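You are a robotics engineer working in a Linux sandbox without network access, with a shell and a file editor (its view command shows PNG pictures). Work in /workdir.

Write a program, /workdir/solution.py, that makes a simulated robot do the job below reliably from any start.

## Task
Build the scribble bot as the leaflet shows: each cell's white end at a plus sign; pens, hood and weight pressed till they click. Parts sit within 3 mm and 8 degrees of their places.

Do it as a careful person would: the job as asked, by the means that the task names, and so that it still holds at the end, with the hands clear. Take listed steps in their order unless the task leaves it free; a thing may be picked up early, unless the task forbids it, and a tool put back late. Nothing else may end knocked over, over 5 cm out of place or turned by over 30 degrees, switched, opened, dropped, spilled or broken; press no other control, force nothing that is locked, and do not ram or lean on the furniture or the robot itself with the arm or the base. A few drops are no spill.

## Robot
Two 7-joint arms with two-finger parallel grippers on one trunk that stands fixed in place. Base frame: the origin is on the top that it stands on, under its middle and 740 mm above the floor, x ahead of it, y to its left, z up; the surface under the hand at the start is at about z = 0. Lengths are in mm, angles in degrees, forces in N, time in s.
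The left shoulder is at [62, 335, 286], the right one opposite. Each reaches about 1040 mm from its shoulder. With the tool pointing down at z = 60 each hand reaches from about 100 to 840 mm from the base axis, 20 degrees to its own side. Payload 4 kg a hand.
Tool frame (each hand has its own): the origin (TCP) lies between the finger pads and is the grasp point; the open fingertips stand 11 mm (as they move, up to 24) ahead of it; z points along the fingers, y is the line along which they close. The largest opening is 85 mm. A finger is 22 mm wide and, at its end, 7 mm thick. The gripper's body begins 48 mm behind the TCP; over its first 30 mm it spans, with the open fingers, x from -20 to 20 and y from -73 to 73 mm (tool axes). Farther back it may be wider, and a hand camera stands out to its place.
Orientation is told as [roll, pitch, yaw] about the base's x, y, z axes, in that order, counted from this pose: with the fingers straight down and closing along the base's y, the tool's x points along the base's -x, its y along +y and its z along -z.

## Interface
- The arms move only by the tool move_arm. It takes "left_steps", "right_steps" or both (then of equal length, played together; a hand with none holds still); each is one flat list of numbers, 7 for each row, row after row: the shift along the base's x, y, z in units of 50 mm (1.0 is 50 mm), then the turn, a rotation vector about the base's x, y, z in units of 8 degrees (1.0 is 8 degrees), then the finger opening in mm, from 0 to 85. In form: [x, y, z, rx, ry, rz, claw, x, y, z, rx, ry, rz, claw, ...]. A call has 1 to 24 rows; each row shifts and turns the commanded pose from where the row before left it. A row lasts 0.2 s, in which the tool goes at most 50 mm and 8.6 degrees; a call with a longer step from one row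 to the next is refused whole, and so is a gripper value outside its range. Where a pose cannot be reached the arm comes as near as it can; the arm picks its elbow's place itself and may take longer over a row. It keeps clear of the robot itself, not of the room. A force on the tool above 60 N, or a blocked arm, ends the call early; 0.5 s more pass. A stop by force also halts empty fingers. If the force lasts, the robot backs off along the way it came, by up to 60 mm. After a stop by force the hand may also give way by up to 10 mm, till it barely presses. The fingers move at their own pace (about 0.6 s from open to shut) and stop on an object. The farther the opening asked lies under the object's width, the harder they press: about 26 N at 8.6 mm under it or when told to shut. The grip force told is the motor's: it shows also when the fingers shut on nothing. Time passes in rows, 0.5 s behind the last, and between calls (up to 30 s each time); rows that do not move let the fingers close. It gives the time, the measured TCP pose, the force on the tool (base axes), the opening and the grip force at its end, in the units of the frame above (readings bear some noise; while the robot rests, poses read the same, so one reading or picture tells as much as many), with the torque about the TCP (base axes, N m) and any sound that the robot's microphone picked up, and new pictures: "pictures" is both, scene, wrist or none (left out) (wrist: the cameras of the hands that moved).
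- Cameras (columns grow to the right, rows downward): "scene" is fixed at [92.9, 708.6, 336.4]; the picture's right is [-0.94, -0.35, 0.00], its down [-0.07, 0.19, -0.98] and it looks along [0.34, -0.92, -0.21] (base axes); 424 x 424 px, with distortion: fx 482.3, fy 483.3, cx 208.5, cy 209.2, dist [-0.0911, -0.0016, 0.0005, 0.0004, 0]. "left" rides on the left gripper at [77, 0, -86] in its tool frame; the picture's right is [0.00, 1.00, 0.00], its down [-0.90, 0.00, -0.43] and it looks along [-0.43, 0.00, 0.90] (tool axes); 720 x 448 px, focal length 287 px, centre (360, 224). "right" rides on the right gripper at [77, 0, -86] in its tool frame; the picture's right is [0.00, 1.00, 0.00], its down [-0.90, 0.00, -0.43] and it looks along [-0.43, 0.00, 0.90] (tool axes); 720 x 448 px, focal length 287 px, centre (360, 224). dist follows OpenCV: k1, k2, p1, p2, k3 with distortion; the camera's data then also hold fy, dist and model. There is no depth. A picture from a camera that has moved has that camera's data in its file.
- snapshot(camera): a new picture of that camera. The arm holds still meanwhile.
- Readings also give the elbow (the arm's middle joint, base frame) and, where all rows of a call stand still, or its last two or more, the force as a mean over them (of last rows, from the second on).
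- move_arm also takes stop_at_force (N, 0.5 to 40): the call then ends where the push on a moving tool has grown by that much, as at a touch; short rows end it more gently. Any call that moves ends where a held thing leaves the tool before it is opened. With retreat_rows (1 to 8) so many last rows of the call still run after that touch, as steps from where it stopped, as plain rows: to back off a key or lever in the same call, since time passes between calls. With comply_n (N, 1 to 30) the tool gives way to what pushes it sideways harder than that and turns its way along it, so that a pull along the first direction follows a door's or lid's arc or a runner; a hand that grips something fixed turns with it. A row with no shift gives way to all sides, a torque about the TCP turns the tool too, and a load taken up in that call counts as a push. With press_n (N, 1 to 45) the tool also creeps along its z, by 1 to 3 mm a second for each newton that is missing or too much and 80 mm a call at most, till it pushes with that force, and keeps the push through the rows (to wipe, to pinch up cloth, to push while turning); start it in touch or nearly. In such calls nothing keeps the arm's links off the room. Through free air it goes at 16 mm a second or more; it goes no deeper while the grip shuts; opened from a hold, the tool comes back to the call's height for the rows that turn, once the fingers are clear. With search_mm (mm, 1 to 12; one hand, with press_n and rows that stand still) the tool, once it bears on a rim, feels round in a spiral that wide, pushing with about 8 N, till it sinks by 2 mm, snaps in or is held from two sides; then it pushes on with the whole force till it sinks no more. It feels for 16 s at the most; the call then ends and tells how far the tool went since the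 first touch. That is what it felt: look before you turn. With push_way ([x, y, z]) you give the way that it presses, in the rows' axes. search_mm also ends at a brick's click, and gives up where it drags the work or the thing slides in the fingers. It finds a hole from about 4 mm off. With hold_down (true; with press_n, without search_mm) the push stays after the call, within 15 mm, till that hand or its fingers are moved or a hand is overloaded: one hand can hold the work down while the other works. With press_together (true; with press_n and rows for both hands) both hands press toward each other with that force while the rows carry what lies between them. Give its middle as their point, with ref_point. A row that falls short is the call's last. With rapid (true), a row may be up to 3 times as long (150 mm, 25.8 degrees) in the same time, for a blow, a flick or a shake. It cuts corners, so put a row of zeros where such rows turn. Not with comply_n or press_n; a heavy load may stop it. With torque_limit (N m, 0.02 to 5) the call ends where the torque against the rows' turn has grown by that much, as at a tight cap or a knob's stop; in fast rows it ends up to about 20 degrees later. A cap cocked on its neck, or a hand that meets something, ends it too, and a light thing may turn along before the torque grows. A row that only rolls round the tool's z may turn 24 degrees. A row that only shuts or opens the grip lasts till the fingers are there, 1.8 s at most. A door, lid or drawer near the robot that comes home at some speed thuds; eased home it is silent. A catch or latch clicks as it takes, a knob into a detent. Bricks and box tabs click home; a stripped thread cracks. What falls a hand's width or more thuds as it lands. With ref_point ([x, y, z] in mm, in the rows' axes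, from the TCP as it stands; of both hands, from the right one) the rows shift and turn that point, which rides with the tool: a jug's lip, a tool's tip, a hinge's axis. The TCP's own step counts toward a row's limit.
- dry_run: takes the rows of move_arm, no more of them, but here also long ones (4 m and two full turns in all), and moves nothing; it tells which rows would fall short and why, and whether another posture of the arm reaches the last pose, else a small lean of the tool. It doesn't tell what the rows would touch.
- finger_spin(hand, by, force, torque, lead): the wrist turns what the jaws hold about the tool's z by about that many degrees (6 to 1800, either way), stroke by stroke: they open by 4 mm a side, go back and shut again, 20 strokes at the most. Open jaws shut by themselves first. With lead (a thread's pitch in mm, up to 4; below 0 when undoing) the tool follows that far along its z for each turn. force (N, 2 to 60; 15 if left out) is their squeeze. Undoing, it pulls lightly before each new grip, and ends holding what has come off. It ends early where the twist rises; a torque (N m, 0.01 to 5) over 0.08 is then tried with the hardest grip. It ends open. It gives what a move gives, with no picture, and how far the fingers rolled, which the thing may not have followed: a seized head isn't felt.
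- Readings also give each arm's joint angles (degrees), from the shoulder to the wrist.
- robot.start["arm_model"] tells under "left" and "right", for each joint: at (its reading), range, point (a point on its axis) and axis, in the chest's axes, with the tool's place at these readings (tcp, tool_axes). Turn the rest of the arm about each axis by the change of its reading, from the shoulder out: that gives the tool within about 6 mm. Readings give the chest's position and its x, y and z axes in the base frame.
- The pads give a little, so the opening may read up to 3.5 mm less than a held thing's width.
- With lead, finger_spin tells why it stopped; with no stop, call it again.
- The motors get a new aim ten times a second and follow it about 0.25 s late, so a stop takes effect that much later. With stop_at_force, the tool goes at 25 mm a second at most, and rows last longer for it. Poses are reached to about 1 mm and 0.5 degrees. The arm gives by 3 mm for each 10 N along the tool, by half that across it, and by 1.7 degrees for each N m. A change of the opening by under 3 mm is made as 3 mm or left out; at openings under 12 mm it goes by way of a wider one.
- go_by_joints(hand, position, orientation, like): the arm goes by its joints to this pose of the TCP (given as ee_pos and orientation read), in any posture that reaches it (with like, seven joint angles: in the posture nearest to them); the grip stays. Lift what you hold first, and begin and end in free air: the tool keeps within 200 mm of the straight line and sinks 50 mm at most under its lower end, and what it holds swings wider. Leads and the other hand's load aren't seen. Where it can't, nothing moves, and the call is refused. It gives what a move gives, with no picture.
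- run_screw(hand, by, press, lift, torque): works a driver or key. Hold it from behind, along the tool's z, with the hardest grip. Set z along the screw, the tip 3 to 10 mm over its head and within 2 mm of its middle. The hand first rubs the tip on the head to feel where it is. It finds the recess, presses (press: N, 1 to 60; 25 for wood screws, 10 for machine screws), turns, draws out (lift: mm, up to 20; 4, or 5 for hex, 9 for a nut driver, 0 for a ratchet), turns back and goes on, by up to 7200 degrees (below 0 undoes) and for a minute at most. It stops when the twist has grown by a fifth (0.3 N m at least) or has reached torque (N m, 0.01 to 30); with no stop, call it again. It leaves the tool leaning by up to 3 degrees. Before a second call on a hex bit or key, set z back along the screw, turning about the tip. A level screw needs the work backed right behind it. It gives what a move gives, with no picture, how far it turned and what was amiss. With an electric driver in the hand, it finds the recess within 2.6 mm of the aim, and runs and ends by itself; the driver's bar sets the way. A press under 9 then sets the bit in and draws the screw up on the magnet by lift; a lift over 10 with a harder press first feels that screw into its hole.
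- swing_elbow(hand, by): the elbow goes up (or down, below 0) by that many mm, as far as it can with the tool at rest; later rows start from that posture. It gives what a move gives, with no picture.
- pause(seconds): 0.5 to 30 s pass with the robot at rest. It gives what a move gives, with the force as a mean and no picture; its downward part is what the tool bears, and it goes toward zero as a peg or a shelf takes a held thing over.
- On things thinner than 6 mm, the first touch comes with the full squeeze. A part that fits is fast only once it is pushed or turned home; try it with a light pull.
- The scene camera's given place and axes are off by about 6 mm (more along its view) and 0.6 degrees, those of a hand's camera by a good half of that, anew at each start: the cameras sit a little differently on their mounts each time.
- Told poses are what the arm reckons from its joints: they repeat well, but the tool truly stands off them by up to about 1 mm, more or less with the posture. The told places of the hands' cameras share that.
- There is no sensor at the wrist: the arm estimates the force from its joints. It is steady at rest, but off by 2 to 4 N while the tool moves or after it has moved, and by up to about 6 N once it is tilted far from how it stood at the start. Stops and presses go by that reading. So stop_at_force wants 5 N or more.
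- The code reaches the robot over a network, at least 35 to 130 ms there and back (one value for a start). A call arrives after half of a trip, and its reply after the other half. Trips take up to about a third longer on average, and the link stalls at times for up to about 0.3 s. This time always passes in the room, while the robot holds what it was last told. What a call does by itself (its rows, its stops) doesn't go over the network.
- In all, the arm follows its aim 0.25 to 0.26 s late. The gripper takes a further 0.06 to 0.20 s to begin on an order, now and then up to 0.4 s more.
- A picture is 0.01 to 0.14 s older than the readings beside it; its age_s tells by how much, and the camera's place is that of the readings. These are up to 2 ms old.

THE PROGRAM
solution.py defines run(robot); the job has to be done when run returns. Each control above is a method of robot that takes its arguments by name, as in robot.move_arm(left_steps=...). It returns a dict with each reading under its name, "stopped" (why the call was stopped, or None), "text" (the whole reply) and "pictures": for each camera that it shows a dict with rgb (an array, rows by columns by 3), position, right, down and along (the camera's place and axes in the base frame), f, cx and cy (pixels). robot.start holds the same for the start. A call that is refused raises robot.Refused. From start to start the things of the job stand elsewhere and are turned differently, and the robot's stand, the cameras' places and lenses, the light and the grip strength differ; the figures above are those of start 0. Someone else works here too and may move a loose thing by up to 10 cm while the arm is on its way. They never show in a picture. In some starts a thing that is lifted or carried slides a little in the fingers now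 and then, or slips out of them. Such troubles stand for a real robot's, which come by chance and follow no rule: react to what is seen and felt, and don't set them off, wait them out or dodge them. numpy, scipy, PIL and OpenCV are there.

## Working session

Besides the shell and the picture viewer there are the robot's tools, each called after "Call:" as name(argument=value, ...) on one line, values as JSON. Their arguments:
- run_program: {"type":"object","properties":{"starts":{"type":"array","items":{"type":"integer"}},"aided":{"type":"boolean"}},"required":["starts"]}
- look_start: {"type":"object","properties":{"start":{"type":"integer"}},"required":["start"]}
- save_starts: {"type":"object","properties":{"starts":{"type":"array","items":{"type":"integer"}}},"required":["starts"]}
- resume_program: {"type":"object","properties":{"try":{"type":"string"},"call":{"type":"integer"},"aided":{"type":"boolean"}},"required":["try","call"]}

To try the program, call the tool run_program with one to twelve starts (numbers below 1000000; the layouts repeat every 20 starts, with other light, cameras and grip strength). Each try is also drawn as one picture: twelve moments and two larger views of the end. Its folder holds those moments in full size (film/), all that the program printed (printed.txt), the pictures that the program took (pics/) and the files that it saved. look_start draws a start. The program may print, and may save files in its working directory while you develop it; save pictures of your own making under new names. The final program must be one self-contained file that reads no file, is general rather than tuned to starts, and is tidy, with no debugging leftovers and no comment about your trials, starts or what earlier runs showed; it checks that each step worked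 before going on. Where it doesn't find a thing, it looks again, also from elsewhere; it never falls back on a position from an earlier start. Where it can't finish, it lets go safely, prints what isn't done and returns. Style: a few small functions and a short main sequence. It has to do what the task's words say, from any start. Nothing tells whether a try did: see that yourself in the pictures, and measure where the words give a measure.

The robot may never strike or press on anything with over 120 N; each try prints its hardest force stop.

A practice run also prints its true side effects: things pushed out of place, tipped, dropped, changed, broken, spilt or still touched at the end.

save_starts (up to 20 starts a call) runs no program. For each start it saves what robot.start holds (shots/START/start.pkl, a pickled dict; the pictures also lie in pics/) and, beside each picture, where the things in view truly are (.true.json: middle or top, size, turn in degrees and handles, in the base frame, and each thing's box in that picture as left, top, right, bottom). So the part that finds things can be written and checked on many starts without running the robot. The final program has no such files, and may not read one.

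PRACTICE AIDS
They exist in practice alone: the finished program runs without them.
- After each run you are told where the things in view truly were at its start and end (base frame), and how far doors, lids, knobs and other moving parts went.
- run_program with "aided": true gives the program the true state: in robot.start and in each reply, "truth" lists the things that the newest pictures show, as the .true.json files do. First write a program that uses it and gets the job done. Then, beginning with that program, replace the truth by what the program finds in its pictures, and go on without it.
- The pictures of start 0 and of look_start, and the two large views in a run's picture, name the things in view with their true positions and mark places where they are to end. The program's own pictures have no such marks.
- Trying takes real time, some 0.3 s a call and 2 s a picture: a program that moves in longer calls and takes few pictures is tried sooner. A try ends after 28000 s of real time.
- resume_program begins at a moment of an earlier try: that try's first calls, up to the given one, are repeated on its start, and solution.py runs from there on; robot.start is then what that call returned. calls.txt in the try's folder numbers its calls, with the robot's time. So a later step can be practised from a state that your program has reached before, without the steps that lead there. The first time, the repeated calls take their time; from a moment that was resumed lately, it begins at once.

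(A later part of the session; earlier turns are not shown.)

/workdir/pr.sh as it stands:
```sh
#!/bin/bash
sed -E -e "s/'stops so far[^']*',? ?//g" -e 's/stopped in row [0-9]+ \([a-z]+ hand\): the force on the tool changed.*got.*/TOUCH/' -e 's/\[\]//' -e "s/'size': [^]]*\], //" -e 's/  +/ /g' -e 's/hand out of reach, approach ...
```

View /workdir/start0/pics/000_left.png

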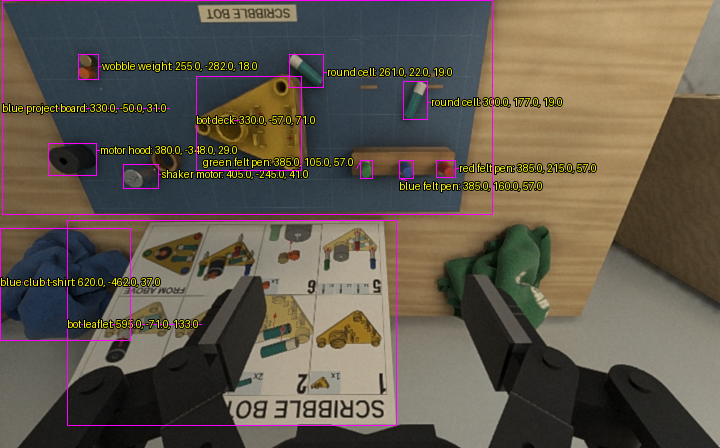

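```bash
cd /workdir && cat runs/005_start0/solution.py | cut -c1-220; ./pr.sh runs/005_start0 200 | head -120
```

```text
import numpy as np, cv2, json, pickle, time
from scipy.spatial.transform import Rotation as Ro
np.set_printoptions(suppress=True,precision=2)
R0=np.diag([-1.,1,-1])
def rot(r=0,p=0,y=0): return Ro.from_euler('xyz',[r,p,y],degrees=True).as_matrix()@R0
def tip(w): return np.sqrt(57.5**2-(37-(85.4-w)/2)**2)-33
class Arm:
    def __init__(s,robot,h):
        s.r=robot; s.h=h; s.take(robot.start); s.g=min(85.,s.w)
    def take(s,d):
        s.d=d; s.p=np.array(d[s.h+'_ee_pos']); s.R=rot(*d[s.h+'_orientation']); s.F=np.array(d[s.h+'_wrist_force']); s.w=d[s.h+'_grip_width']
    def log(s,d,tag=''):
        extra=[l for l in d['text'].split('\n') if not l.startswith(('left_','right_','chest','t:','pictures','left joints','right joints'))]
        print(f"{s.h[0]} t={d['t']} {tag} at {s.p} {d[s.h+'_orientation']} F {s.F} w {s.w} gf {d[s.h+'_grip_force']} {d['stopped'] or ''} {extra or ''}")
    def rel(s,dp=(0,0,0),dr=(0,0,0),g=None,step=45,n=1,tag='',**kw):
        if g is not None: s.g=g
        dp=np.array(dp,float); dr=np.array(dr,float)
        n=int(max(n,np.ceil(np.linalg.norm(dp)/step),np.ceil(np.linalg.norm(dr)/8)))
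        row=[float(v) for v in [*(dp/n/50),*(dr/n/8),s.g]]
        while n>0:
            k=min(n,24); n-=k
            d=s.r.move_arm(**{s.h+'_steps':row*k},**kw); s.take(d)
            if d['stopped'] or 'out of reach' in d['text']: break
        s.log(d,tag or f'rel {dp}')
        return d
    def go(s,p=None,R=None,fix=0,**kw):
        p=s.p if p is None else np.array(p,float); R=s.R if R is None else R
        for i in range(1+fix):
            dr=np.degrees(Ro.from_matrix(R@s.R.T).as_rotvec())
            if i and np.linalg.norm(p-s.p)<.25 and np.linalg.norm(dr)<.2: break
            d=s.rel(p-s.p,dr,tag=f'want {p}',**kw)
        return d
    def look(s,at,dist,R,**kw):
        # camera centre ray (a bit above the middle) on at
        ray=np.array([-.30,0,.954]); s.go(np.array(at)-R@(np.array([77,0,-87])+dist*ray),R,**kw)
    def shot(s,name,cam=None):
        cam=cam or s.h
        d=s.r.snapshot(camera=cam); P=d['pictures'][cam]
        cv2.imwrite(name+'.png',P['rgb'][...,::-1]); pickle.dump({'pic':P,'d':{k:v for k,v in d.items() if k!='pictures'},'h':cam},open(name+'.pkl','wb'))
        return P
def truth(A,name,near=None):
    d=A.r.snapshot(camera=A.h); T=[t for t in d['truth'] if name in t['name']]
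    if near is not None: T.sort(key=lambda t:np.linalg.norm(np.array(t['centre'][:2])-near[:2]))
    print('TRUTH',T[0] if T else None); return T[0] if T else None
def pick(A,p,yaw,w,opening):
    A.go([p[0],p[1],170],rot(0,0,yaw),g=opening)
    A.go([p[0],p[1],p[2]+20],rot(0,0,yaw)); A.go(p,rot(0,0,yaw),stop_at_force=10)
    A.rel(g=0); at=A.p.copy()
    A.rel([0,0,200-p[2]]); return at-p
def down(A,dz,f):
    A.rel([0,0,-dz],step=5,stop_at_force=f)
def run(robot):
    L=Arm(robot,'left'); Rr=Arm(robot,'right'); B=np.array([330,-50,0.])
    Rr.go([400,-450,330])
    L.go([330,150,200]); t=truth(L,'cell',[300,177])
    pick(L,np.array([*t['centre'][:2],38]),t['yaw']-180,14,30)
    L.go(B+[16,32.2,125],rot(0,0,t['yaw']-180+90-t['yaw'])); L.shot('cell_a')
    down(L,40,8); L.shot('cell_b'); L.rel(n=3,press_n=12); L.rel(g=19); L.rel([0,0,70]); L.rel(g=85); L.shot('cell_c'); truth(L,'cell',B)
    L.go([250,40,200],rot(0,0,51)); t=truth(L,'cell',[261,22])
    # second cell: lies by the stand
    pick(L,np.array([*t['centre'][:2],38]),t['yaw']+180,14,22)
    L.go(B+[-16,32.2,125],rot(0,0,90)); L.shot('cell_d')
    down(L,40,8); L.rel(g=19); L.rel([0,0,70]); L.rel(g=85); L.shot('cell_e'); truth(L,'cell',B+[-16,32,0])
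    L.go([400,250,300],rot(0,0,0))
    Rr.go([400,-245,200],rot(0,0,-90)); t=truth(Rr,'motor')
    pick(Rr,np.array([*t['centre'][:2],12+24+24]),-90,28,50)
    Rr.go(B+[0,-22,140],rot(0,0,-90)); Rr.shot('motor_a')
    down(Rr,40,8); Rr.shot('motor_b'); Rr.rel(n=5,press_n=12); Rr.rel(g=45); Rr.rel([0,0,70]); Rr.shot('motor_c'); truth(Rr,'shaker')
    Rr.go([380,-330,200],rot(0,0,-90)); t=truth(Rr,'hood')
    pick(Rr,np.array([*t['centre'][:2],12+10+22.6]),-90,41,65)
    Rr.go(B+[0,-22,162],rot(0,0,-90)); Rr.shot('hood_a')
    down(Rr,65,6); Rr.shot('hood_b')
    for f in (8,12,16,20,25): Rr.rel(n=4,press_n=f,tag=f'press {f}')
    Rr.rel(g=60); Rr.rel([0,0,70]); Rr.shot('hood_c'); truth(Rr,'hood')
    Rr.go([400,-350,300],rot(0,0,-90))
    for c,s in [('green',(0,-62)),('blue',(48,48.5)),('red',(-48,48.5))]:
        L.go([385,160,220],rot(0,0,90)); t=truth(L,c+' felt')
        pick(L,np.array([*t['centre'][:2],80+24.4]),90,14,35)
        L.go(B+[*s,200],rot(0,0,90)); L.go(B+[*s,172],rot(0,0,90)); L.shot(c+'_a')
        down(L,72,6); L.shot(c+'_b')
        for f in (8,12,16,20,25): L.rel(n=4,press_n=f,tag=f'press {f}')
        L.rel(g=30); L.rel([0,0,90]); truth(L,c+' felt')
    L.go([400,250,300],rot(0,0,0))
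    Rr.go([275,-262,200],rot(0,0,-30)); t=truth(Rr,'weight')
    pick(Rr,np.array([*t['centre'][:2],13+24.4]),t['yaw']-180,14,35)
    Rr.shot('weight_0')
    Rr.go(B+[0,-22-9,200],rot(0,0,-270)); Rr.go(B+[0,-22-9,152],rot(0,0,-270)); Rr.shot('weight_a')
    down(Rr,22,6); Rr.shot('weight_b')
    for f in (8,12,16,20): Rr.rel(n=4,press_n=f,tag=f'press {f}')
    Rr.rel(g=30); Rr.rel([0,0,70]); Rr.rel(g=85); Rr.shot('weight_c'); truth(Rr,'weight')
r t=2.1 want [ 400. -450. 330.] at [ 400.2 -449.8 329.9] [0.0, 0.0, 0.1] F [-0.3 2.9 1.2] w 85.2 gf 0.1 
l t=3.7 want [330. 150. 200.] at [329.9 150. 199.7] [0.0, 0.1, 0.0] F [ 0.7 -0.2 0.2] w 85.2 gf 0.0 
TRUTH {'name': 'round cell', 'centre': [300.0, 177.0, 19.0], 'yaw': 159.0, 'tilt': 0, 'foot_top_z': [12.0, 26.0]}
l t=5.0 want [300. 177. 170.] at [300. 177.1 170. ] [0.0, 0.0, -21.2] F [1.5 0.3 0.5] w 30.0 gf 0.1 
l t=6.2 want [300. 177. 58.] at [300. 177.1 58. ] [-0.1, 0.3, -21.1] F [ 1. -0.2 1.8] w 30.0 gf 0.0 
l t=7.6 want [300. 177. 38.] at [299.8 176.6 38.1] [0.3, -0.3, -20.6] F [ 1.3 -1. 0.9] w 30.0 gf 0.1 
l t=8.8 rel [0. 0. 0.] at [299.7 176.8 37.8] [0.3, -0.3, -20.6] F [ 0.8 -1. 1.1] w 14.0 gf 25.5 
l t=10.2 rel [ 0. 0. 162.] at [299.5 176.8 200.8] [0.2, -0.3, -20.6] F [-0.6 0. 0.1] w 14.0 gf 25.8 
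l t=12.7 want [346. -17.8 125. ] at [347.5 -17.9 124.3] [0.0, -0.1, -90.1] F [ 1.3 0.4 -0.4] w 14.0 gf 25.8 
l t=15.4 rel [ 0. 0. -40.] at [346.7 -17.5 87.9] [0.0, -0.1, -90.1] F [1.4 0.5 1.2] w 14.0 gf 26.6 TOUCH
l t=16.7 rel [0. 0. 0.] at [346.7 -17.7 87.6] [0.1, -0.4, -90.0] F [ 0.2 2.9 11.2] w 14.0 gf 25.8 
l t=18.1 rel [0. 0. 0.] at [346.6 -17.6 87.6] [0.2, -0.4, -90.0] F [1. 0.2 0.5] w 18.9 gf 0.1 
l t=19.1 rel [ 0. 0. 70.] at [346.6 -17.6 152.5] [0.0, -0.1, -90.0] F [ 0.4 -0.3 -0.8] w 18.9 gf 0.0 
l t=20.5 rel [0. 0. 0.] at [346.4 -17.5 152.6] [0.0, 0.0, -90.1] F [ 1.1 -0.4 -0.5] w 85.2 gf 0.1 
TRUTH {'name': 'round cell', 'centre': [346.0, -18.0, 69.0], 'yaw': 90.0, 'tilt': 0, 'foot_top_z': [62.0, 76.0]}
l t=24.9 want [250. 40. 200.] at [249.8 40. 199.3] [0.0, 0.0, 51.3] F [ 0.3 -0.8 -0.2] w 85.2 gf 0.1 
TRUTH {'name': 'round cell', 'centre': [261.0, 22.0, 19.0], 'yaw': -129.0, 'tilt': 0, 'foot_top_z': [12.0, 26.0]}
l t=26.3 want [261. 22. 170.] at [260.9 21.8 169.7] [0.1, 0.0, 50.9] F [ 0.6 -0.3 -0.4] w 22.0 gf 0.1 
l t=27.6 want [261. 22. 58.] at [261.9 21.1 92.3] [0.3, -0.1, 50.8] F [0.9 0. 0.9] w 22.0 gf 0.0 stopped in row 3 (left hand): the force on the tool passed its limit at 60 N (the readings are from aft
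l t=28.7 want [261. 22. 38.] at [262.4 20.7 92.1] [-0.1, -0.1, 50.9] F [0.7 0. 1.2] w 22.4 gf 0.6 TOUCH
l t=29.9 rel [0. 0. 0.] at [262. 21.6 92. ] [0.4, -0.3, 50.9] F [0.8 0. 0.1] w 0.0 gf 19.6 
l t=31.3 rel [ 0. 0. 162.] at [261.9 21.2 253.8] [0.2, -0.3, 50.8] F [ 1.3 0.6 -0.9] w 0.0 gf 19.0 
l t=32.9 want [314. -17.8 125. ] at [314.4 -17.2 124.8] [0.4, 0.3, 90.3] F [ 0.4 -0.6 -0.6] w 0.0 gf 18.8 
l t=35.2 rel [ 0. 0. -40.] at [314.1 -17.7 85.8] [0.2, 0.3, 90.1] F [ 0.3 -0.4 2.2] w 0.0 gf 19.2 
l t=36.2 rel [0. 0. 0.] at [313.2 -17.8 86. ] [0.2, 0.3, 90.1] F [-0.8 -0.3 3.4] w 18.9 gf 0.1 
l t=37.1 rel [ 0. 0. 70.] at [314.5 -17.4 155.3] [0.0, 0.4, 90.1] F [ 1.3 -0.6 -0.5] w 18.9 gf 0.1 
l t=38.5 rel [0. 0. 0.] at [314.6 -17.5 155. ] [0.1, 0.3, 90.1] F [ 0.5 -0.4 -0.8] w 85.2 gf 0.0 
TRUTH {'name': 'round cell', 'centre': [346.0, -18.0, 69.0], 'yaw': 90.0, 'tilt': 0, 'foot_top_z': [62.0, 76.0]}
l t=41.8 want [400. 250. 300.] at [399.3 250.1 300.6] [-0.6, 0.0, -0.2] F [ 1.4 -2.1 -0.4] w 85.2 gf 0.1 
r t=44.9 want [ 400. -245. 200.] at [ 399.7 -244.4 200.2] [0.1, -0.1, -89.9] F [0. 1.8 1.5] w 85.2 gf 0.1 
TRUTH {'name': 'shaker motor', 'centre': [405.0, -245.0, 41.0], 'yaw': -164.0, 'tilt': 0, 'foot_top_z': [12.0, 70.0]}
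r t=47.1 want [ 405. -245. 170.] at [ 405.7 -245.6 170.4] [0.1, -0.1, -90.0] F [ 0.3 0.6 -0.1] w 50.1 gf 0.0 
r t=48.5 want [ 405. -245. 80.] at [ 404.6 -245.3 79.7] [-0.3, 0.3, -90.0] F [-1.4 1.6 0.6] w 50.4 gf 0.0 
r t=49.9 want [ 405. -245. 60.] at [ 404.3 -244.9 60.3] [-0.2, -0.1, -90.0] F [-0.2 2.6 1.2] w 50.4 gf 0.0 
r t=51.0 rel [0. 0. 0.] at [ 404.6 -244.5 60.5] [0.1, 0.0, -90.0] F [0.9 1.9 0. ] w 27.6 gf 25.6 
r t=52.4 rel [ 0. 0. 140.] at [ 404.4 -244.7 200. ] [0.1, 0.0, -90.0] F [-0.4 0.7 0.7] w 27.6 gf 25.2 
r t=54.0 want [330. -72. 140.] at [329.8 -71.4 139.8] [0.1, -0.1, -90.0] F [0.2 1.9 0.7] w 27.6 gf 25.9 
r t=56.3 rel [ 0. 0. -40.] at [330.2 -72. 111.1] [0.1, 0.0, -90.0] F [-0.2 -0.6 3.6] w 27.6 gf 26.0 TOUCH
r t=58.0 rel [0. 0. 0.] at [330.2 -71.9 111.1] [0.1, 0.0, -90.0] F [-1.3 -1.9 10.8] w 27.6 gf 25.9 
r t=59.5 rel [0. 0. 0.] at [330.2 -72. 111.1] [0.1, 0.0, -90.0] F [ 0.2 -0.4 2.9] w 45.6 gf 0.0 
r t=60.4 rel [ 0. 0. 70.] at [329.9 -72.9 177.4] [0.2, 0.1, -90.0] F [0.3 1.6 0.8] w 45.6 gf 0.2 
TRUTH {'name': 'shaker motor', 'centre': [331.0, -72.0, 91.0], 'yaw': -164.0, 'tilt': 0, 'foot_top_z': [63.0, 120.0]}
r t=62.6 want [ 380. -330. 200.] at [ 380.3 -329.7 200.2] [-0.1, -0.2, -90.4] F [0.8 2.6 1.7] w 45.6 gf 0.1 
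TRUTH {'name': 'motor hood', 'centre': [380.0, -348.0, 29.0], 'yaw': 31.0, 'tilt': 0, 'foot_top_z': [12.0, 45.0]}
r t=64.0 want [ 380. -348. 170.] at [ 380.1 -347.8 169.9] [-0.1, -0.3, -89.9] F [-0.3 0.6 1.2] w 65.7 gf 0.1 
r t=65.2 want [ 380. -348. 64.6] at [ 380.3 -348.5 65.3] [-0.2, 0.2, -89.8] F [0.8 2.6 1.6] w 65.7 gf 0.0 
r t=66.6 want [ 380. -348. 44.6] at [ 379.9 -347.4 44.4] [-0.1, 0.2, -89.9] F [0.2 2.8 2.2] w 65.7 gf 0.0 
r t=68.3 rel [0. 0. 0.] at [ 379.8 -347.5 44.3] [-0.1, 0.2, -89.9] F [0.1 2.9 2.1] w 40.8 gf 25.9 
r t=69.7 rel [ 0. 0. 155.4] at [ 379.3 -347.4 200.2] [0.3, 0.0, -89.9] F [-0.3 1.6 2. ] w 40.8 gf 25.8 
r t=71.7 want [330. -72. 162.] at [331. -72. 160.5] [0.1, -0.1, -90.0] F [-1.2 1. -0.2] w 40.8 gf 25.5 
r t=74.6 rel [ 0. 0. -65.] at [331. -72.5 115.1] [0.2, 0.1, -90.0] F [0.4 1.7 0.7] w 40.8 gf 25.4 TOUCH
r t=76.1 press 8 at [330.8 -72.2 109.3] [0.2, 0.1, -89.9] F [-3.2 2.2 10.5] w 40.8 gf 25.4 
r t=77.5 press 12 at [330.9 -72.1 109.2] [0.2, 0.1, -89.9] F [-3.3 2.2 10.6] w 40.8 gf 25.5 
r t=78.9 press 16 at [331. -71.9 109.1] [0.2, 0.1, -89.9] F [-4.6 0.9 17.8] w 40.8 gf 25.7 
r t=80.3 press 20 at [330.7 -72.1 108. ] [0.1, 0.1, -89.9] F [-4. 0.9 18.1] w 40.8 gf 25.3 ['heard: snap', ]
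r t=81.7 press 25 at [330.7 -72.1 107.5] [0.2, 0.1, -89.9] F [-5. 0.1 24. ] w 40.8 gf 25.5 
r t=83.1 rel [0. 0. 0.] at [330.5 -71.8 107.6] [0.2, 0.1, -90.0] F [-0.1 2.8 -0.3] w 60.1 gf 0.1 
r t=84.1 rel [ 0. 0. 70.] at [330.8 -72.8 168. ] [0.3, 0.2, -90.0] F [-0.3 2.4 1.9] w 60.1 gf 0.1 
TRUTH {'name': 'motor hood', 'centre': [331.0, -72.0, 93.0], 'yaw': 31.0, 'tilt': 0, 'foot_top_z': [76.0, 109.0]}
r t=86.3 want [ 400. -350. 300.] at [ 400.4 -350.5 300.4] [0.0, 0.2, -90.0] F [-0.2 1.7 0.7] w 60.1 gf 0.1 
l t=89.3 want [385. 160. 220.] at [384.7 160. 219.3] [0.4, -0.2, 90.2] F [ 1.6 -1. 0.3] w 85.2 gf 0.1 
TRUTH {'name': 'green felt pen', 'centre': [385.0, 105.0, 57.0], 'yaw': -90.0, 'tilt': 0, 'foot_top_z': [12.0, 102.0]}
l t=90.9 want [385. 105. 170.] at [384.5 104.7 169.8] [-0.1, 0.0, 90.1] F [ 1.3 0.1 -0.6] w 34.8 gf 0.0 
l t=91.9 want [385. 105. 124.4] at [385.1 104.7 124.5] [0.0, 0.0, 90.1] F [ 0.6 -0.3 0.2] w 34.8 gf 0.2 
l t=93.3 want [385. 105. 104.4] at [385. 105.3 104.5] [-0.1, 0.1, 90.1] F [0.5 0.9 0.2] w 34.8 gf 0.1 
l t=94.5 rel [0. 0. 0.] at [385. 105.3 104.7] [-0.1, 0.1, 89.6] F [0.6 1.1 0.4] w 14.0 gf 25.8 
l t=95.8 rel [ 0. 0. 95.6] at [385.1 105.2 200.4] [-0.1, 0.0, 89.6] F [ 0.8 -0.3 -0.4] w 14.0 gf 25.9 
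l t=97.4 want [ 330. -112. 200.] at [ 330. -112.6 200. ] [0.2, 0.0, 90.3] F [ 1.3 0.2 -0.7] w 13.7 gf 25.5 
l t=98.2 want [ 330. -112. 172.] at [ 329.8 -111.3 171.9] [0.1, 0.2, 89.8] F [-0.9 -0.3 0.5] w 13.7 gf 26.0 
l t=100.1 rel [ 0. 0. -72.] at [ 331.4 -111.1 153.9] [-0.1, 0.4, 89.7] F [ 1.6 -1.3 -0.1] w 13.7 gf 26.0 TOUCH
l t=101.6 press 8 at [ 331. -112. 154.2] [-0.1, 0.2, 89.8] F [ 1. -0.3 7.4] w 13.7 gf 25.3 
l t=103.0 press 12 at [ 330.8 -112.9 153.9] [-0.3, 0.2, 89.8] F [ 0.4 -0.2 11.6] w 13.7 gf 26.0 
l t=104.4 press 16 at [ 330.9 -114.2 153.1] [-0.5, 0.4, 89.8] F [ 0.6 -1.1 15.6] w 13.7 gf 25.3 ['heard: pop', ]
l t=105.8 press 20 at [ 331.7 -115.9 151.1] [-0.7, 0.9, 89.8] F [ 2.3 -4. 17.3] w 14.0 gf 25.8 ['heard: snap', ]
l t=107.2 press 25 at [ 331.7 -117.9 149.9] [-0.8, 1.2, 89.7] F [ 1. -5.7 23.2] w 14.0 gf 25.6 
l t=108.7 rel [0. 0. 0.] at [ 331.5 -118. 149.7] [-0.8, 1.2, 89.7] F [ 0.2 -1.2 0.5] w 29.6 gf 0.1 
l t=109.7 rel [ 0. 0. 90.] at [ 330.6 -111.1 224.7] [-0.1, 0.5, 89.8] F [ 1. 1.1 -0.7] w 29.6 gf 0.1 
TRUTH {'name': 'green felt pen', 'centre': [395.0, -140.0, 20.0], 'yaw': -175.0, 'tilt': 87, 'foot_top_z': [7.0, 32.0]}
l t=111.7 want [385. 160. 220.] at [385.1 160.8 219.8] [-0.1, 0.1, 90.1] F [ 0.5 -0.5 -0.7] w 29.6 gf 0.2 
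TRUTH {'name': 'blue felt pen', 'centre': [385.0, 160.0, 57.0], 'yaw': -90.0, 'tilt': 0, 'foot_top_z': [12.0, 102.0]}
l t=112.8 want [385. 160. 170.] at [384.6 158.7 169.8] [0.0, -0.1, 90.2] F [ 0.9 -0.5 1.5] w 34.8 gf 0.0 
l t=113.8 want [385. 160. 124.4] at [385.4 160.4 124.7] [0.2, -0.1, 89.8] F [ 1.1 -0.2 0.9] w 34.8 gf 0.2 
l t=115.2 want [385. 160. 104.4] at [384.6 159.7 104.2] [0.2, -0.1, 89.8] F [0.6 0.3 0.8] w 34.8 gf 0.1 
l t=116.4 rel [0. 0. 0.] at [384.9 159.7 104.4] [-0.2, -0.2, 90.1] F [0.9 0.5 1.3] w 14.0 gf 25.9 
l t=117.6 rel [ 0. 0. 95.6] at [384.3 159.9 199.9] [-0.2, -0.2, 90.1] F [1.4 0.7 0. ] w 14.0 gf 25.4 
l t=119.4 want [378. -1.5 200. ] at [378.7 -2. 200.2] [0.1, 0.3, 90.1] F [ 0.6 -0.1 -0.1] w 14.0 gf 25.4 
l t=120.2 want [378. -1.5 172. ] at [377.4 -1.1 171.4] [0.1, -0.4, 89.8] F [-0.4 0.1 -0.2] w 14.0 gf 25.7 
l t=123.9 rel [ 0. 0. -72.] at [378. -1.2 107.7] [0.0, -0.4, 89.8] F [ 0.4 -0.2 0.2] w 14.0 gf 25.6 TOUCH
l t=125.5 press 8 at [378. -1.6 107.5] [-0.1, -0.4, 89.8] F [-0.3 0.3 8. ] w 14.0 gf 25.8 
l t=126.8 press 12 at [378. -1.6 107.4] [-0.1, -0.4, 89.8] F [-0.9 1.1 11.8] w 14.0 gf 25.7 
l t=128.2 press 16 at [378. -1.7 107.3] [-0.2, -0.4, 89.8] F [-1.7 1.9 15.7] w 14.0 gf 26.0 
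l t=129.6 press 20 at [378. -1.6 106.4] [-0.1, -0.4, 89.8] F [-3.1 4.7 20.7] w 14.0 gf 25.8 ['heard: snap', ]
l t=131.0 press 25 at [378. -1.7 106.1] [-0.3, -0.4, 89.8] F [-3.6 4.4 25.8] w 14.0 gf 26.1 
l t=132.4 rel [0. 0. 0.] at [377.8 -1.6 106. ] [-0.3, -0.3, 89.7] F [ 0.9 -0.8 -0.2] w 29.6 gf 0.0 
l t=133.6 rel [ 0. 0. 90.] at [377.4 -1.2 184.1] [-0.3, -0.2, 89.8] F [0.4 0.7 0.6] w 29.6 gf 0.1 
TRUTH {'name': 'blue felt pen', 'centre': [378.0, -1.0, 59.0], 'yaw': -90.0, 'tilt': 0, 'foot_top_z': [14.0, 104.0]}
l t=135.2 want [385. 160. 220.] at [384.8 160.1 219.4] [0.1, 0.1, 90.0] F [ 0.5 -0.2 0.4] w 29.6 gf 0.0 
TRUTH {'name': 'red felt pen', 'centre': [385.0, 215.0, 57.0], 'yaw': -90.0, 'tilt': 0, 'foot_top_z': [12.0, 102.0]}
l t=136.3 want [385. 215. 170.] at [385.6 215. 170.2] [0.3, 0.1, 90.0] F [ 0.7 -0.4 0.6] w 35.6 gf 0.0 
l t=137.3 want [385. 215. 124.4] at [384.4 215.2 124.9] [-0.1, -0.2, 90.1] F [ 1.5 -0.5 -0.5] w 35.6 gf 0.1 
l t=138.7 want [385. 215. 104.4] at [385.3 214.7 103.8] [-0.1, -0.2, 90.1] F [ 0.9 -0.2 0.4] w 35.6 gf 0.1 
l t=139.9 rel [0. 0. 0.] at [385.4 214.7 104.1] [-0.2, -0.2, 90.1] F [ 1. -0.2 0.6] w 14.0 gf 25.8 
l t=141.1 rel [ 0. 0. 95.6] at [384.9 215. 199.9] [-0.1, 0.0, 90.1] F [ 0.7 -0.3 0.2] w 14.0 gf 25.5 
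l t=143.1 want [282. -1.5 200. ] at [282.2 -2.1 199.8] [-0.1, 0.0, 90.0] F [-0.1 0.3 0.1] w 14.0 gf 25.4 
l t=143.8 want [282. -1.5 172. ] at [282.3 -1.3 171.7] [-0.1, 0.0, 90.0] F [0.6 0.2 1.4] w 14.0 gf 25.6 
l t=147.7 rel [ 0. 0. -72.] at [282.2 -0.9 107.2] [-0.1, -0.1, 90.1] F [ 1. -0.4 1.5] w 14.0 gf 25.7 TOUCH
l t=149.2 press 8 at [282.6 -1.3 107. ] [-0.2, -0.1, 90.1] F [0.4 1. 7.7] w 14.0 gf 25.7 
l t=150.6 press 12 at [282.6 -1.7 107.1] [-0.2, -0.1, 90.1] F [-0.4 2. 12.1] w 14.0 gf 25.9 
l t=151.9 press 16 at [282.3 -1.5 106.3] [-0.2, -0.2, 90.1] F [-1.7 2.7 14.4] w 14.0 gf 25.5 ['heard: snap', ]
l t=153.3 press 20 at [282.3 -1.6 106.3] [-0.2, -0.1, 90.0] F [-1.6 3.7 18.9] w 14.0 gf 25.9 
l t=154.7 press 25 at [282.3 -1.7 106. ] [-0.2, -0.1, 90.0] F [-2.5 5. 24.8] w 14.0 gf 26.0 
l t=156.2 rel [0. 0. 0.] at [282.2 -1.4 105.9] [-0.1, 0.0, 90.1] F [ 1.1 -0.5 0.1] w 29.6 gf 0.1 
l t=157.2 rel [ 0. 0. 90.] at [283. -1.3 185.9] [0.2, 0.0, 90.0] F [ 0.9 -0.4 0.1] w 29.6 gf 0.0 
TRUTH {'name': 'red felt pen', 'centre': [282.0, -1.0, 59.0], 'yaw': -90.0, 'tilt': 0, 'foot_top_z': [14.0, 104.0]}
l t=160.3 want [400. 250. 300.] at [400.4 250.4 299.8] [-0.1, 0.1, -0.3] F [ 1.1 -0.7 -0.3] w 29.6 gf 0.0 
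r t=162.6 want [ 275. -262. 200.] at [ 274.7 -260.9 200.7] [0.0, -0.2, -29.8] F [-0.4 1.5 1.6] w 60.1 gf 0.0 
TRUTH {'name': 'wobble weight', 'centre': [255.0, -282.0, 18.0], 'yaw': 150.0, 'tilt': 0, 'foot_top_z': [12.0, 24.0]}
r t=164.0 want [ 255. -282. 170.] at [ 255. -281.7 169.9] [-0.1, 0.0, -30.3] F [-0.2 1.3 0.5] w 35.2 gf 0.0 
r t=166.0 want [ 255. -282. 57.4] at [ 254.9 -282.8 100.2] [-0.1, 0.1, -29.8] F [-0.6 1.3 2.9] w 35.2 gf 0.1 ['right : row 2 (row 2: joint 4 at its end (1 is at the shoulder); short by 6.0 mm and 0.0 
r t=167.5 want [ 255. -282. 37.4] at [ 255.7 -282.4 98.2] [-0.1, 0.2, -29.8] F [-0.1 0.9 2.2] w 35.2 gf 0.0 ['right : row 1 (row 1: joint 4 at its end (1 is at the shoulder); short by 29.0 mm and 0.0 
```

```bash
cd /workdir && sed -n '/^def run/,$p' runs/006_start0/solution.py | cut -c1-220; ./pr.sh runs/006_start0 200 | head -60; tail -c 1500 runs/006_start0/printed.txt
```

```text
def run(robot):
    L=Arm(robot,'left'); Rr=Arm(robot,'right'); B=np.array([329.3,-49.3,0.])
    L.go([330,0,260]); Rr.go([480,-480,330],rot(0,0,-60))
    L.go([275,-262,200],rot(0,0,150),g=85); t=truth(L,'weight'); truth(L,'shaker')
    a=np.radians(t['yaw']); p=np.array([*t['centre'][:2],13+24.4])
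    L.go(p+[0,0,60],rot(0,0,150),g=30); L.shot('w0'); L.go(p+[0,0,10],rot(0,0,150)); L.go(p,rot(0,0,150),stop_at_force=10); L.shot('w1'); L.rel(g=0); L.shot('w2')
    L.rel([0,0,150]); L.shot('w3')
    R=rot(0,0,270); L.go(B+[0,-31,190],rot(0,0,210)); L.go(B+[0,-31,165],R); L.shot('w4')
    for k,(dx,dy) in enumerate([(3.5,0),(2.5,0),(1.7,0),(1,0),(0,2.5),(0,1.5),(0,0)]):
        L.go(B+[dx,-31+dy,150],R); 
        if k==0: L.shot('w5')
        L.rel([0,0,-14],step=3,stop_at_force=5); L.rel(n=3,press_n=6); L.rel([0,0,14]); truth(L,'weight'); truth(L,'shaker')
    L.go(B+[0,-31,150],R); L.rel([0,0,-20],step=3,stop_at_force=5)
    for f in (6,9,12,16,20): L.rel(n=4,press_n=f,tag=f'press {f}')
    L.shot('w6'); L.rel(g=30); L.rel([0,0,70]); L.rel(g=85); L.shot('w7'); truth(L,'weight')
l t=162.8 want [330. 0. 260.] at [330.1 -0. 260.3] [0.1, 0.0, -0.1] F [ 1.7 0.6 -0.2] w 29.6 gf 0.0 
r t=164.2 want [ 480. -480. 330.] at [ 480.1 -479.5 330.1] [0.2, 0.1, -60.2] F [-0.1 3.4 1. ] w 60.1 gf 0.0 
l t=168.6 want [ 275. -262. 200.] at [ 274.7 -261.6 199.4] [0.0, -0.2, 150.1] F [ 0.3 0.4 -0.7] w 84.8 gf 0.0 
TRUTH {'name': 'wobble weight', 'centre': [255.0, -282.0, 18.0], 'yaw': 150.0, 'tilt': 0, 'foot_top_z': [12.0, 24.0]}
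TRUTH {'name': 'shaker motor', 'centre': [329.0, -71.0, 91.0], 'yaw': -165.0, 'tilt': 0, 'foot_top_z': [63.0, 120.0]}
l t=171.3 want [ 255. -282. 97.4] at [ 254.5 -283.8 97.6] [-0.1, 0.2, 149.7] F [ 0.8 0.1 -0.3] w 30.4 gf 0.1 
l t=172.4 want [ 255. -282. 47.4] at [ 255.1 -281.8 46.9] [-0.3, -0.1, 150.2] F [ 1. -0.5 1. ] w 30.4 gf 0.2 
l t=173.4 want [ 255. -282. 37.4] at [ 255.1 -281.7 37.5] [0.5, 0.1, 150.2] F [1. 0.4 0.4] w 30.4 gf 0.1 
l t=174.7 rel [0. 0. 0.] at [ 255.4 -281.4 37.1] [0.4, 0.0, 150.2] F [0.7 0. 0.3] w 14.8 gf 26.0 
l t=176.2 rel [ 0. 0. 150.] at [ 254.6 -281.5 187.2] [0.4, -0.1, 150.2] F [ 0.1 -1.1 -0.8] w 14.8 gf 25.5 
l t=178.5 want [329.3 -80.3 190. ] at [329.2 -80.7 190.6] [-0.1, -0.1, -150.3] F [0.4 0.2 1.2] w 14.8 gf 26.0 
l t=180.7 want [329.3 -80.3 165. ] at [328.9 -80.1 164.2] [0.0, 0.4, -90.3] F [ 0.2 -0.5 0.9] w 14.8 gf 25.8 
l t=181.6 want [332.8 -80.3 150. ] at [333.4 -79.9 150.6] [0.1, -0.2, -89.8] F [0.9 0. 0.3] w 14.8 gf 26.1 
l t=183.0 rel [ 0. 0. -14.] at [333.2 -80.4 148.2] [0.1, -0.2, -89.8] F [1.4 0.4 1.4] w 14.8 gf 25.6 TOUCH
l t=184.2 rel [0. 0. 0.] at [333.3 -80.6 148.2] [0.2, -0.2, -89.8] F [0.6 1.4 6.6] w 14.8 gf 25.9 
l t=185.0 rel [ 0. 0. 14.] at [333. -80. 159.3] [0.2, -0.2, -89.8] F [ 0.9 -0.2 -0.9] w 14.8 gf 26.3 
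TRUTH {'name': 'wobble weight', 'centre': [333.0, -80.0, 138.0], 'yaw': -90.0, 'tilt': 4, 'foot_top_z': [131.0, 145.0]}
TRUTH {'name': 'shaker motor', 'centre': [329.0, -71.0, 91.0], 'yaw': -165.0, 'tilt': 0, 'foot_top_z': [63.0, 120.0]}
l t=186.0 want [331.8 -80.3 150. ] at [331.4 -80.5 149.8] [0.1, -0.2, -89.8] F [ 0.2 -0.2 0.8] w 14.8 gf 26.1 
l t=187.2 rel [ 0. 0. -14.] at [331.7 -80.5 148.4] [0.1, -0.2, -89.8] F [ 0.2 -0.3 0.8] w 14.8 gf 26.1 TOUCH
l t=188.4 rel [0. 0. 0.] at [331.8 -80.7 148.4] [0.2, -0.1, -89.8] F [-0.6 0.6 6. ] w 14.8 gf 26.5 
l t=189.5 rel [ 0. 0. 14.] at [331.5 -80.4 159. ] [-0.5, 0.0, -89.8] F [ 0.9 -0.7 0.2] w 14.8 gf 26.0 
TRUTH {'name': 'wobble weight', 'centre': [332.0, -80.0, 138.0], 'yaw': -90.0, 'tilt': 4, 'foot_top_z': [131.0, 145.0]}
TRUTH {'name': 'shaker motor', 'centre': [329.0, -71.0, 91.0], 'yaw': -165.0, 'tilt': 0, 'foot_top_z': [63.0, 120.0]}
l t=190.5 want [331. -80.3 150. ] at [331.4 -80.4 150.1] [0.4, -0.1, -90.2] F [ 0.2 -0.2 0.6] w 14.8 gf 25.8 
l t=191.8 rel [ 0. 0. -14.] at [331.5 -80.5 148.1] [0.3, 0.1, -90.1] F [0.5 0.2 0.5] w 14.8 gf 26.0 TOUCH
l t=192.9 rel [0. 0. 0.] at [331.6 -80.8 148.2] [0.3, 0.1, -90.1] F [-0.5 1.6 7.4] w 14.8 gf 26.1 
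l t=193.8 rel [ 0. 0. 14.] at [331.6 -80.9 158.4] [0.3, 0.1, -90.1] F [ 0.6 -0.3 -0.9] w 14.8 gf 25.9 
TRUTH {'name': 'wobble weight', 'centre': [332.0, -80.0, 137.0], 'yaw': -90.0, 'tilt': 3, 'foot_top_z': [130.0, 144.0]}
TRUTH {'name': 'shaker motor', 'centre': [329.0, -71.0, 91.0], 'yaw': -165.0, 'tilt': 0, 'foot_top_z': [63.0, 120.0]}
l t=194.8 want [330.3 -80.3 150. ] at [330.6 -80. 150.2] [-0.2, -0.2, -90.1] F [ 0.6 -0.1 -0.4] w 14.8 gf 26.3 
l t=196.0 rel [ 0. 0. -14.] at [330.3 -80.1 147.3] [-0.2, -0.1, -90.1] F [ 0.9 -0.7 2.1] w 14.8 gf 26.1 TOUCH
l t=197.2 rel [0. 0. 0.] at [330.2 -80.4 147.1] [-0.2, -0.1, -90.1] F [ 0. -0.2 5.7] w 14.8 gf 25.9 
l t=198.0 rel [ 0. 0. 14.] at [329.9 -80. 158.9] [-0.1, -0.1, -90.1] F [ 0.5 -1. 0. ] w 14.8 gf 26.1 
TRUTH {'name': 'wobble weight', 'centre': [330.0, -80.0, 137.0], 'yaw': -90.0, 'tilt': 4, 'foot_top_z': [130.0, 145.0]}
TRUTH {'name': 'shaker motor', 'centre': [330.0, -71.0, 91.0], 'yaw': -165.0, 'tilt': 0, 'foot_top_z': [63.0, 120.0]}
l t=199.0 want [329.3 -77.8 150. ] at [330.3 -77.9 149.9] [-0.1, -0.2, -90.1] F [ 0.6 -1.1 -0.9] w 14.8 gf 25.8 
l t=200.3 rel [ 0. 0. -14.] at [329.9 -77.9 148. ] [-0.2, -0.1, -90.1] F [ 1.1 -0.3 -0.2] w 14.8 gf 26.0 TOUCH
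l t=201.4 rel [0. 0. 0.] at [330.1 -78.2 148.1] [-0.1, -0.1, -90.1] F [0.1 1.1 6.9] w 14.8 gf 25.6 
l t=202.2 rel [ 0. 0. 14.] at [329.7 -77.8 158. ] [-0.1, -0.1, -90.1] F [ 0.5 -0.6 -0.5] w 14.8 gf 26.1 
TRUTH {'name': 'wobble weight', 'centre': [330.0, -78.0, 136.0], 'yaw': -90.0, 'tilt': 4, 'foot_top_z': [129.0, 143.0]}
TRUTH {'name': 'shaker motor', 'centre': [330.0, -72.0, 91.0], 'yaw': -165.0, 'tilt': 0, 'foot_top_z': [63.0, 120.0]}
l t=203.2 want [329.3 -78.8 150. ] at [329.3 -78.7 150.6] [0.4, 0.0, -89.6] F [ 0.7 -0.2 -0.9] w 14.8 gf 25.7 
l t=204.5 rel [ 0. 0. -14.] at [329.4 -79.2 148. ] [0.3, 0.1, -89.6] F [ 0.8 -0.1 0.6] w 14.8 gf 25.9 TOUCH
l t=205.7 rel [0. 0. 0.] at [329.5 -79.5 148. ] [0.4, 0.0, -89.6] F [0.1 0.9 5.9] w 14.8 gf 26.1 
l t=206.5 rel [ 0. 0. 14.] at [329.2 -78.7 159.1] [0.3, 0.0, -89.6] F [ 0.5 -1.5 -0.4] w 14.8 gf 26.0 
TRUTH {'name': 'wobble weight', 'centre': [329.0, -78.0, 138.0], 'yaw': -90.0, 'tilt': 3, 'foot_top_z': [131.0, 145.0]}
TRUTH {'name': 'shaker motor', 'centre': [330.0, -72.0, 91.0], 'yaw': -165.0, 'tilt': 0, 'foot_top_z': [63.0, 120.0]}
l t=207.5 want [329.3 -80.3 150. ] at [329.4 -80.4 149.7] [-0.1, -0.1, -90.1] F [-0.5 -0.3 0.4] w 14.8 gf 25.4 
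l t=209.2 rel [ 0. 0. -14.] at [329.4 -80.4 142.2] [-0.2, -0.1, -90.1] F [ 0.3 -1.5 0.6] w 14.8 gf 25.8 TOUCH
l t=210.3 rel [0. 0. 0.] at [329.6 -81. 141.1] [-0.1, 0.0, -90.1] F [-0.3 -0.4 6.5] w 14.8 gf 26.1 
l t=211.1 rel [ 0. 0. 14.] at [329. -80.1 152.8] [-0.2, -0.1, -90.1] F [ 1.6 0.3 -0.5] w 14.8 gf 25.7 
TRUTH {'name': 'wobble weight', 'centre': [329.0, -80.0, 131.0], 'yaw': -90.0, 'tilt': 3, 'foot_top_z': [125.0, 138.0]}
TRUTH {'name': 'shaker motor', 'centre': [329.0, -71.0, 91.0], 'yaw': -164.0, 'tilt': 0, 'foot_top_z': [63.0, 120.0]}
l t=212.1 want [329.3 -80.3 150. ] at [329.5 -80.6 149.7] [0.1, 0.0, -90.1] F [ 1.6 -0.2 0.8] w 14.8 gf 25.9 
l t=213.7 rel [ 0. 0. -20.] at [329.7 -80.6 142.1] [0.3, 0.2, -90.1] F [1.7 0.1 2.2] w 14.8 gf 25.5 TOUCH
l t=215.1 press 6 at [329.8 -80.7 141.3] [0.3, 0.3, -90.1] F [1.6 0.7 5.4] w 14.8 gf 25.5 
l t=216.5 press 9 at [329.9 -81.2 140.7] [0.3, 0.3, -90.1] F [0.9 1. 8.3] w 14.8 gf 25.8 
l t=217.8 press 12 at [329.7 -81.4 140. ] [0.4, 0.1, -90.1] F [ 0.4 1.3 12.1] w 14.8 gf 25.7 
l t=219.2 press 16 at [329.9 -81.7 139.8] [0.4, 0.0, -90.1] F [-0.3 2.4 15.8] w 14.8 gf 25.8 
e, as far along as the tool got ['stops so far: 1, the hardest at 60 N', "stopped in row 5 (left hand): the force on the tool changed by as much as was asked; the commanded pose now lies on the row's line, as far along as the tool got"]
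l t=215.1 press 6 at [329.8 -80.7 141.3] [0.3, 0.3, -90.1] F [1.6 0.7 5.4] w 14.8 gf 25.5  ['stops so far: 1, the hardest at 60 N']
l t=216.5 press 9 at [329.9 -81.2 140.7] [0.3, 0.3, -90.1] F [0.9 1.  8.3] w 14.8 gf 25.8  ['stops so far: 1, the hardest at 60 N']
l t=217.8 press 12 at [329.7 -81.4 140. ] [0.4, 0.1, -90.1] F [ 0.4  1.3 12.1] w 14.8 gf 25.7  ['stops so far: 1, the hardest at 60 N']
l t=219.2 press 16 at [329.9 -81.7 139.8] [0.4, 0.0, -90.1] F [-0.3  2.4 15.8] w 14.8 gf 25.8  ['stops so far: 1, the hardest at 60 N']
l t=220.6 press 20 at [330.2 -82.2 138.6] [0.5, -0.2, -90.1] F [-0.9  1.8 18.5] w 14.8 gf 25.2  ['heard: snap', 'stops so far: 1, the hardest at 60 N']
l t=222.2 rel [0. 0. 0.] at [330.1 -82.3 138.6] [0.5, -0.3, -90.2] F [ 1.6 -0.2  1.3] w 29.6 gf 0.1  ['stops so far: 1, the hardest at 60 N']
l t=223.3 rel [ 0.  0. 70.] at [329.6 -80.5 199.4] [0.3, 0.1, -90.2] F [ 0.1 -0.2  0.8] w 29.6 gf 0.1  ['stops so far: 1, the hardest at 60 N']
l t=224.5 rel [0. 0. 0.] at [329.5 -80.5 199.1] [0.3, 0.1, -90.2] F [ 0.1 -0.2  0.8] w 85.2 gf 0.0  ['stops so far: 1, the hardest at 60 N']
TRUTH {'name': 'wobble weight', 'centre': [330.0, -81.0, 118.0], 'size': [32.0, 15.0, 12.0], 'yaw': -90.0, 'tilt': 0, 'foot_top_z': [112.0, 124.0]}
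```

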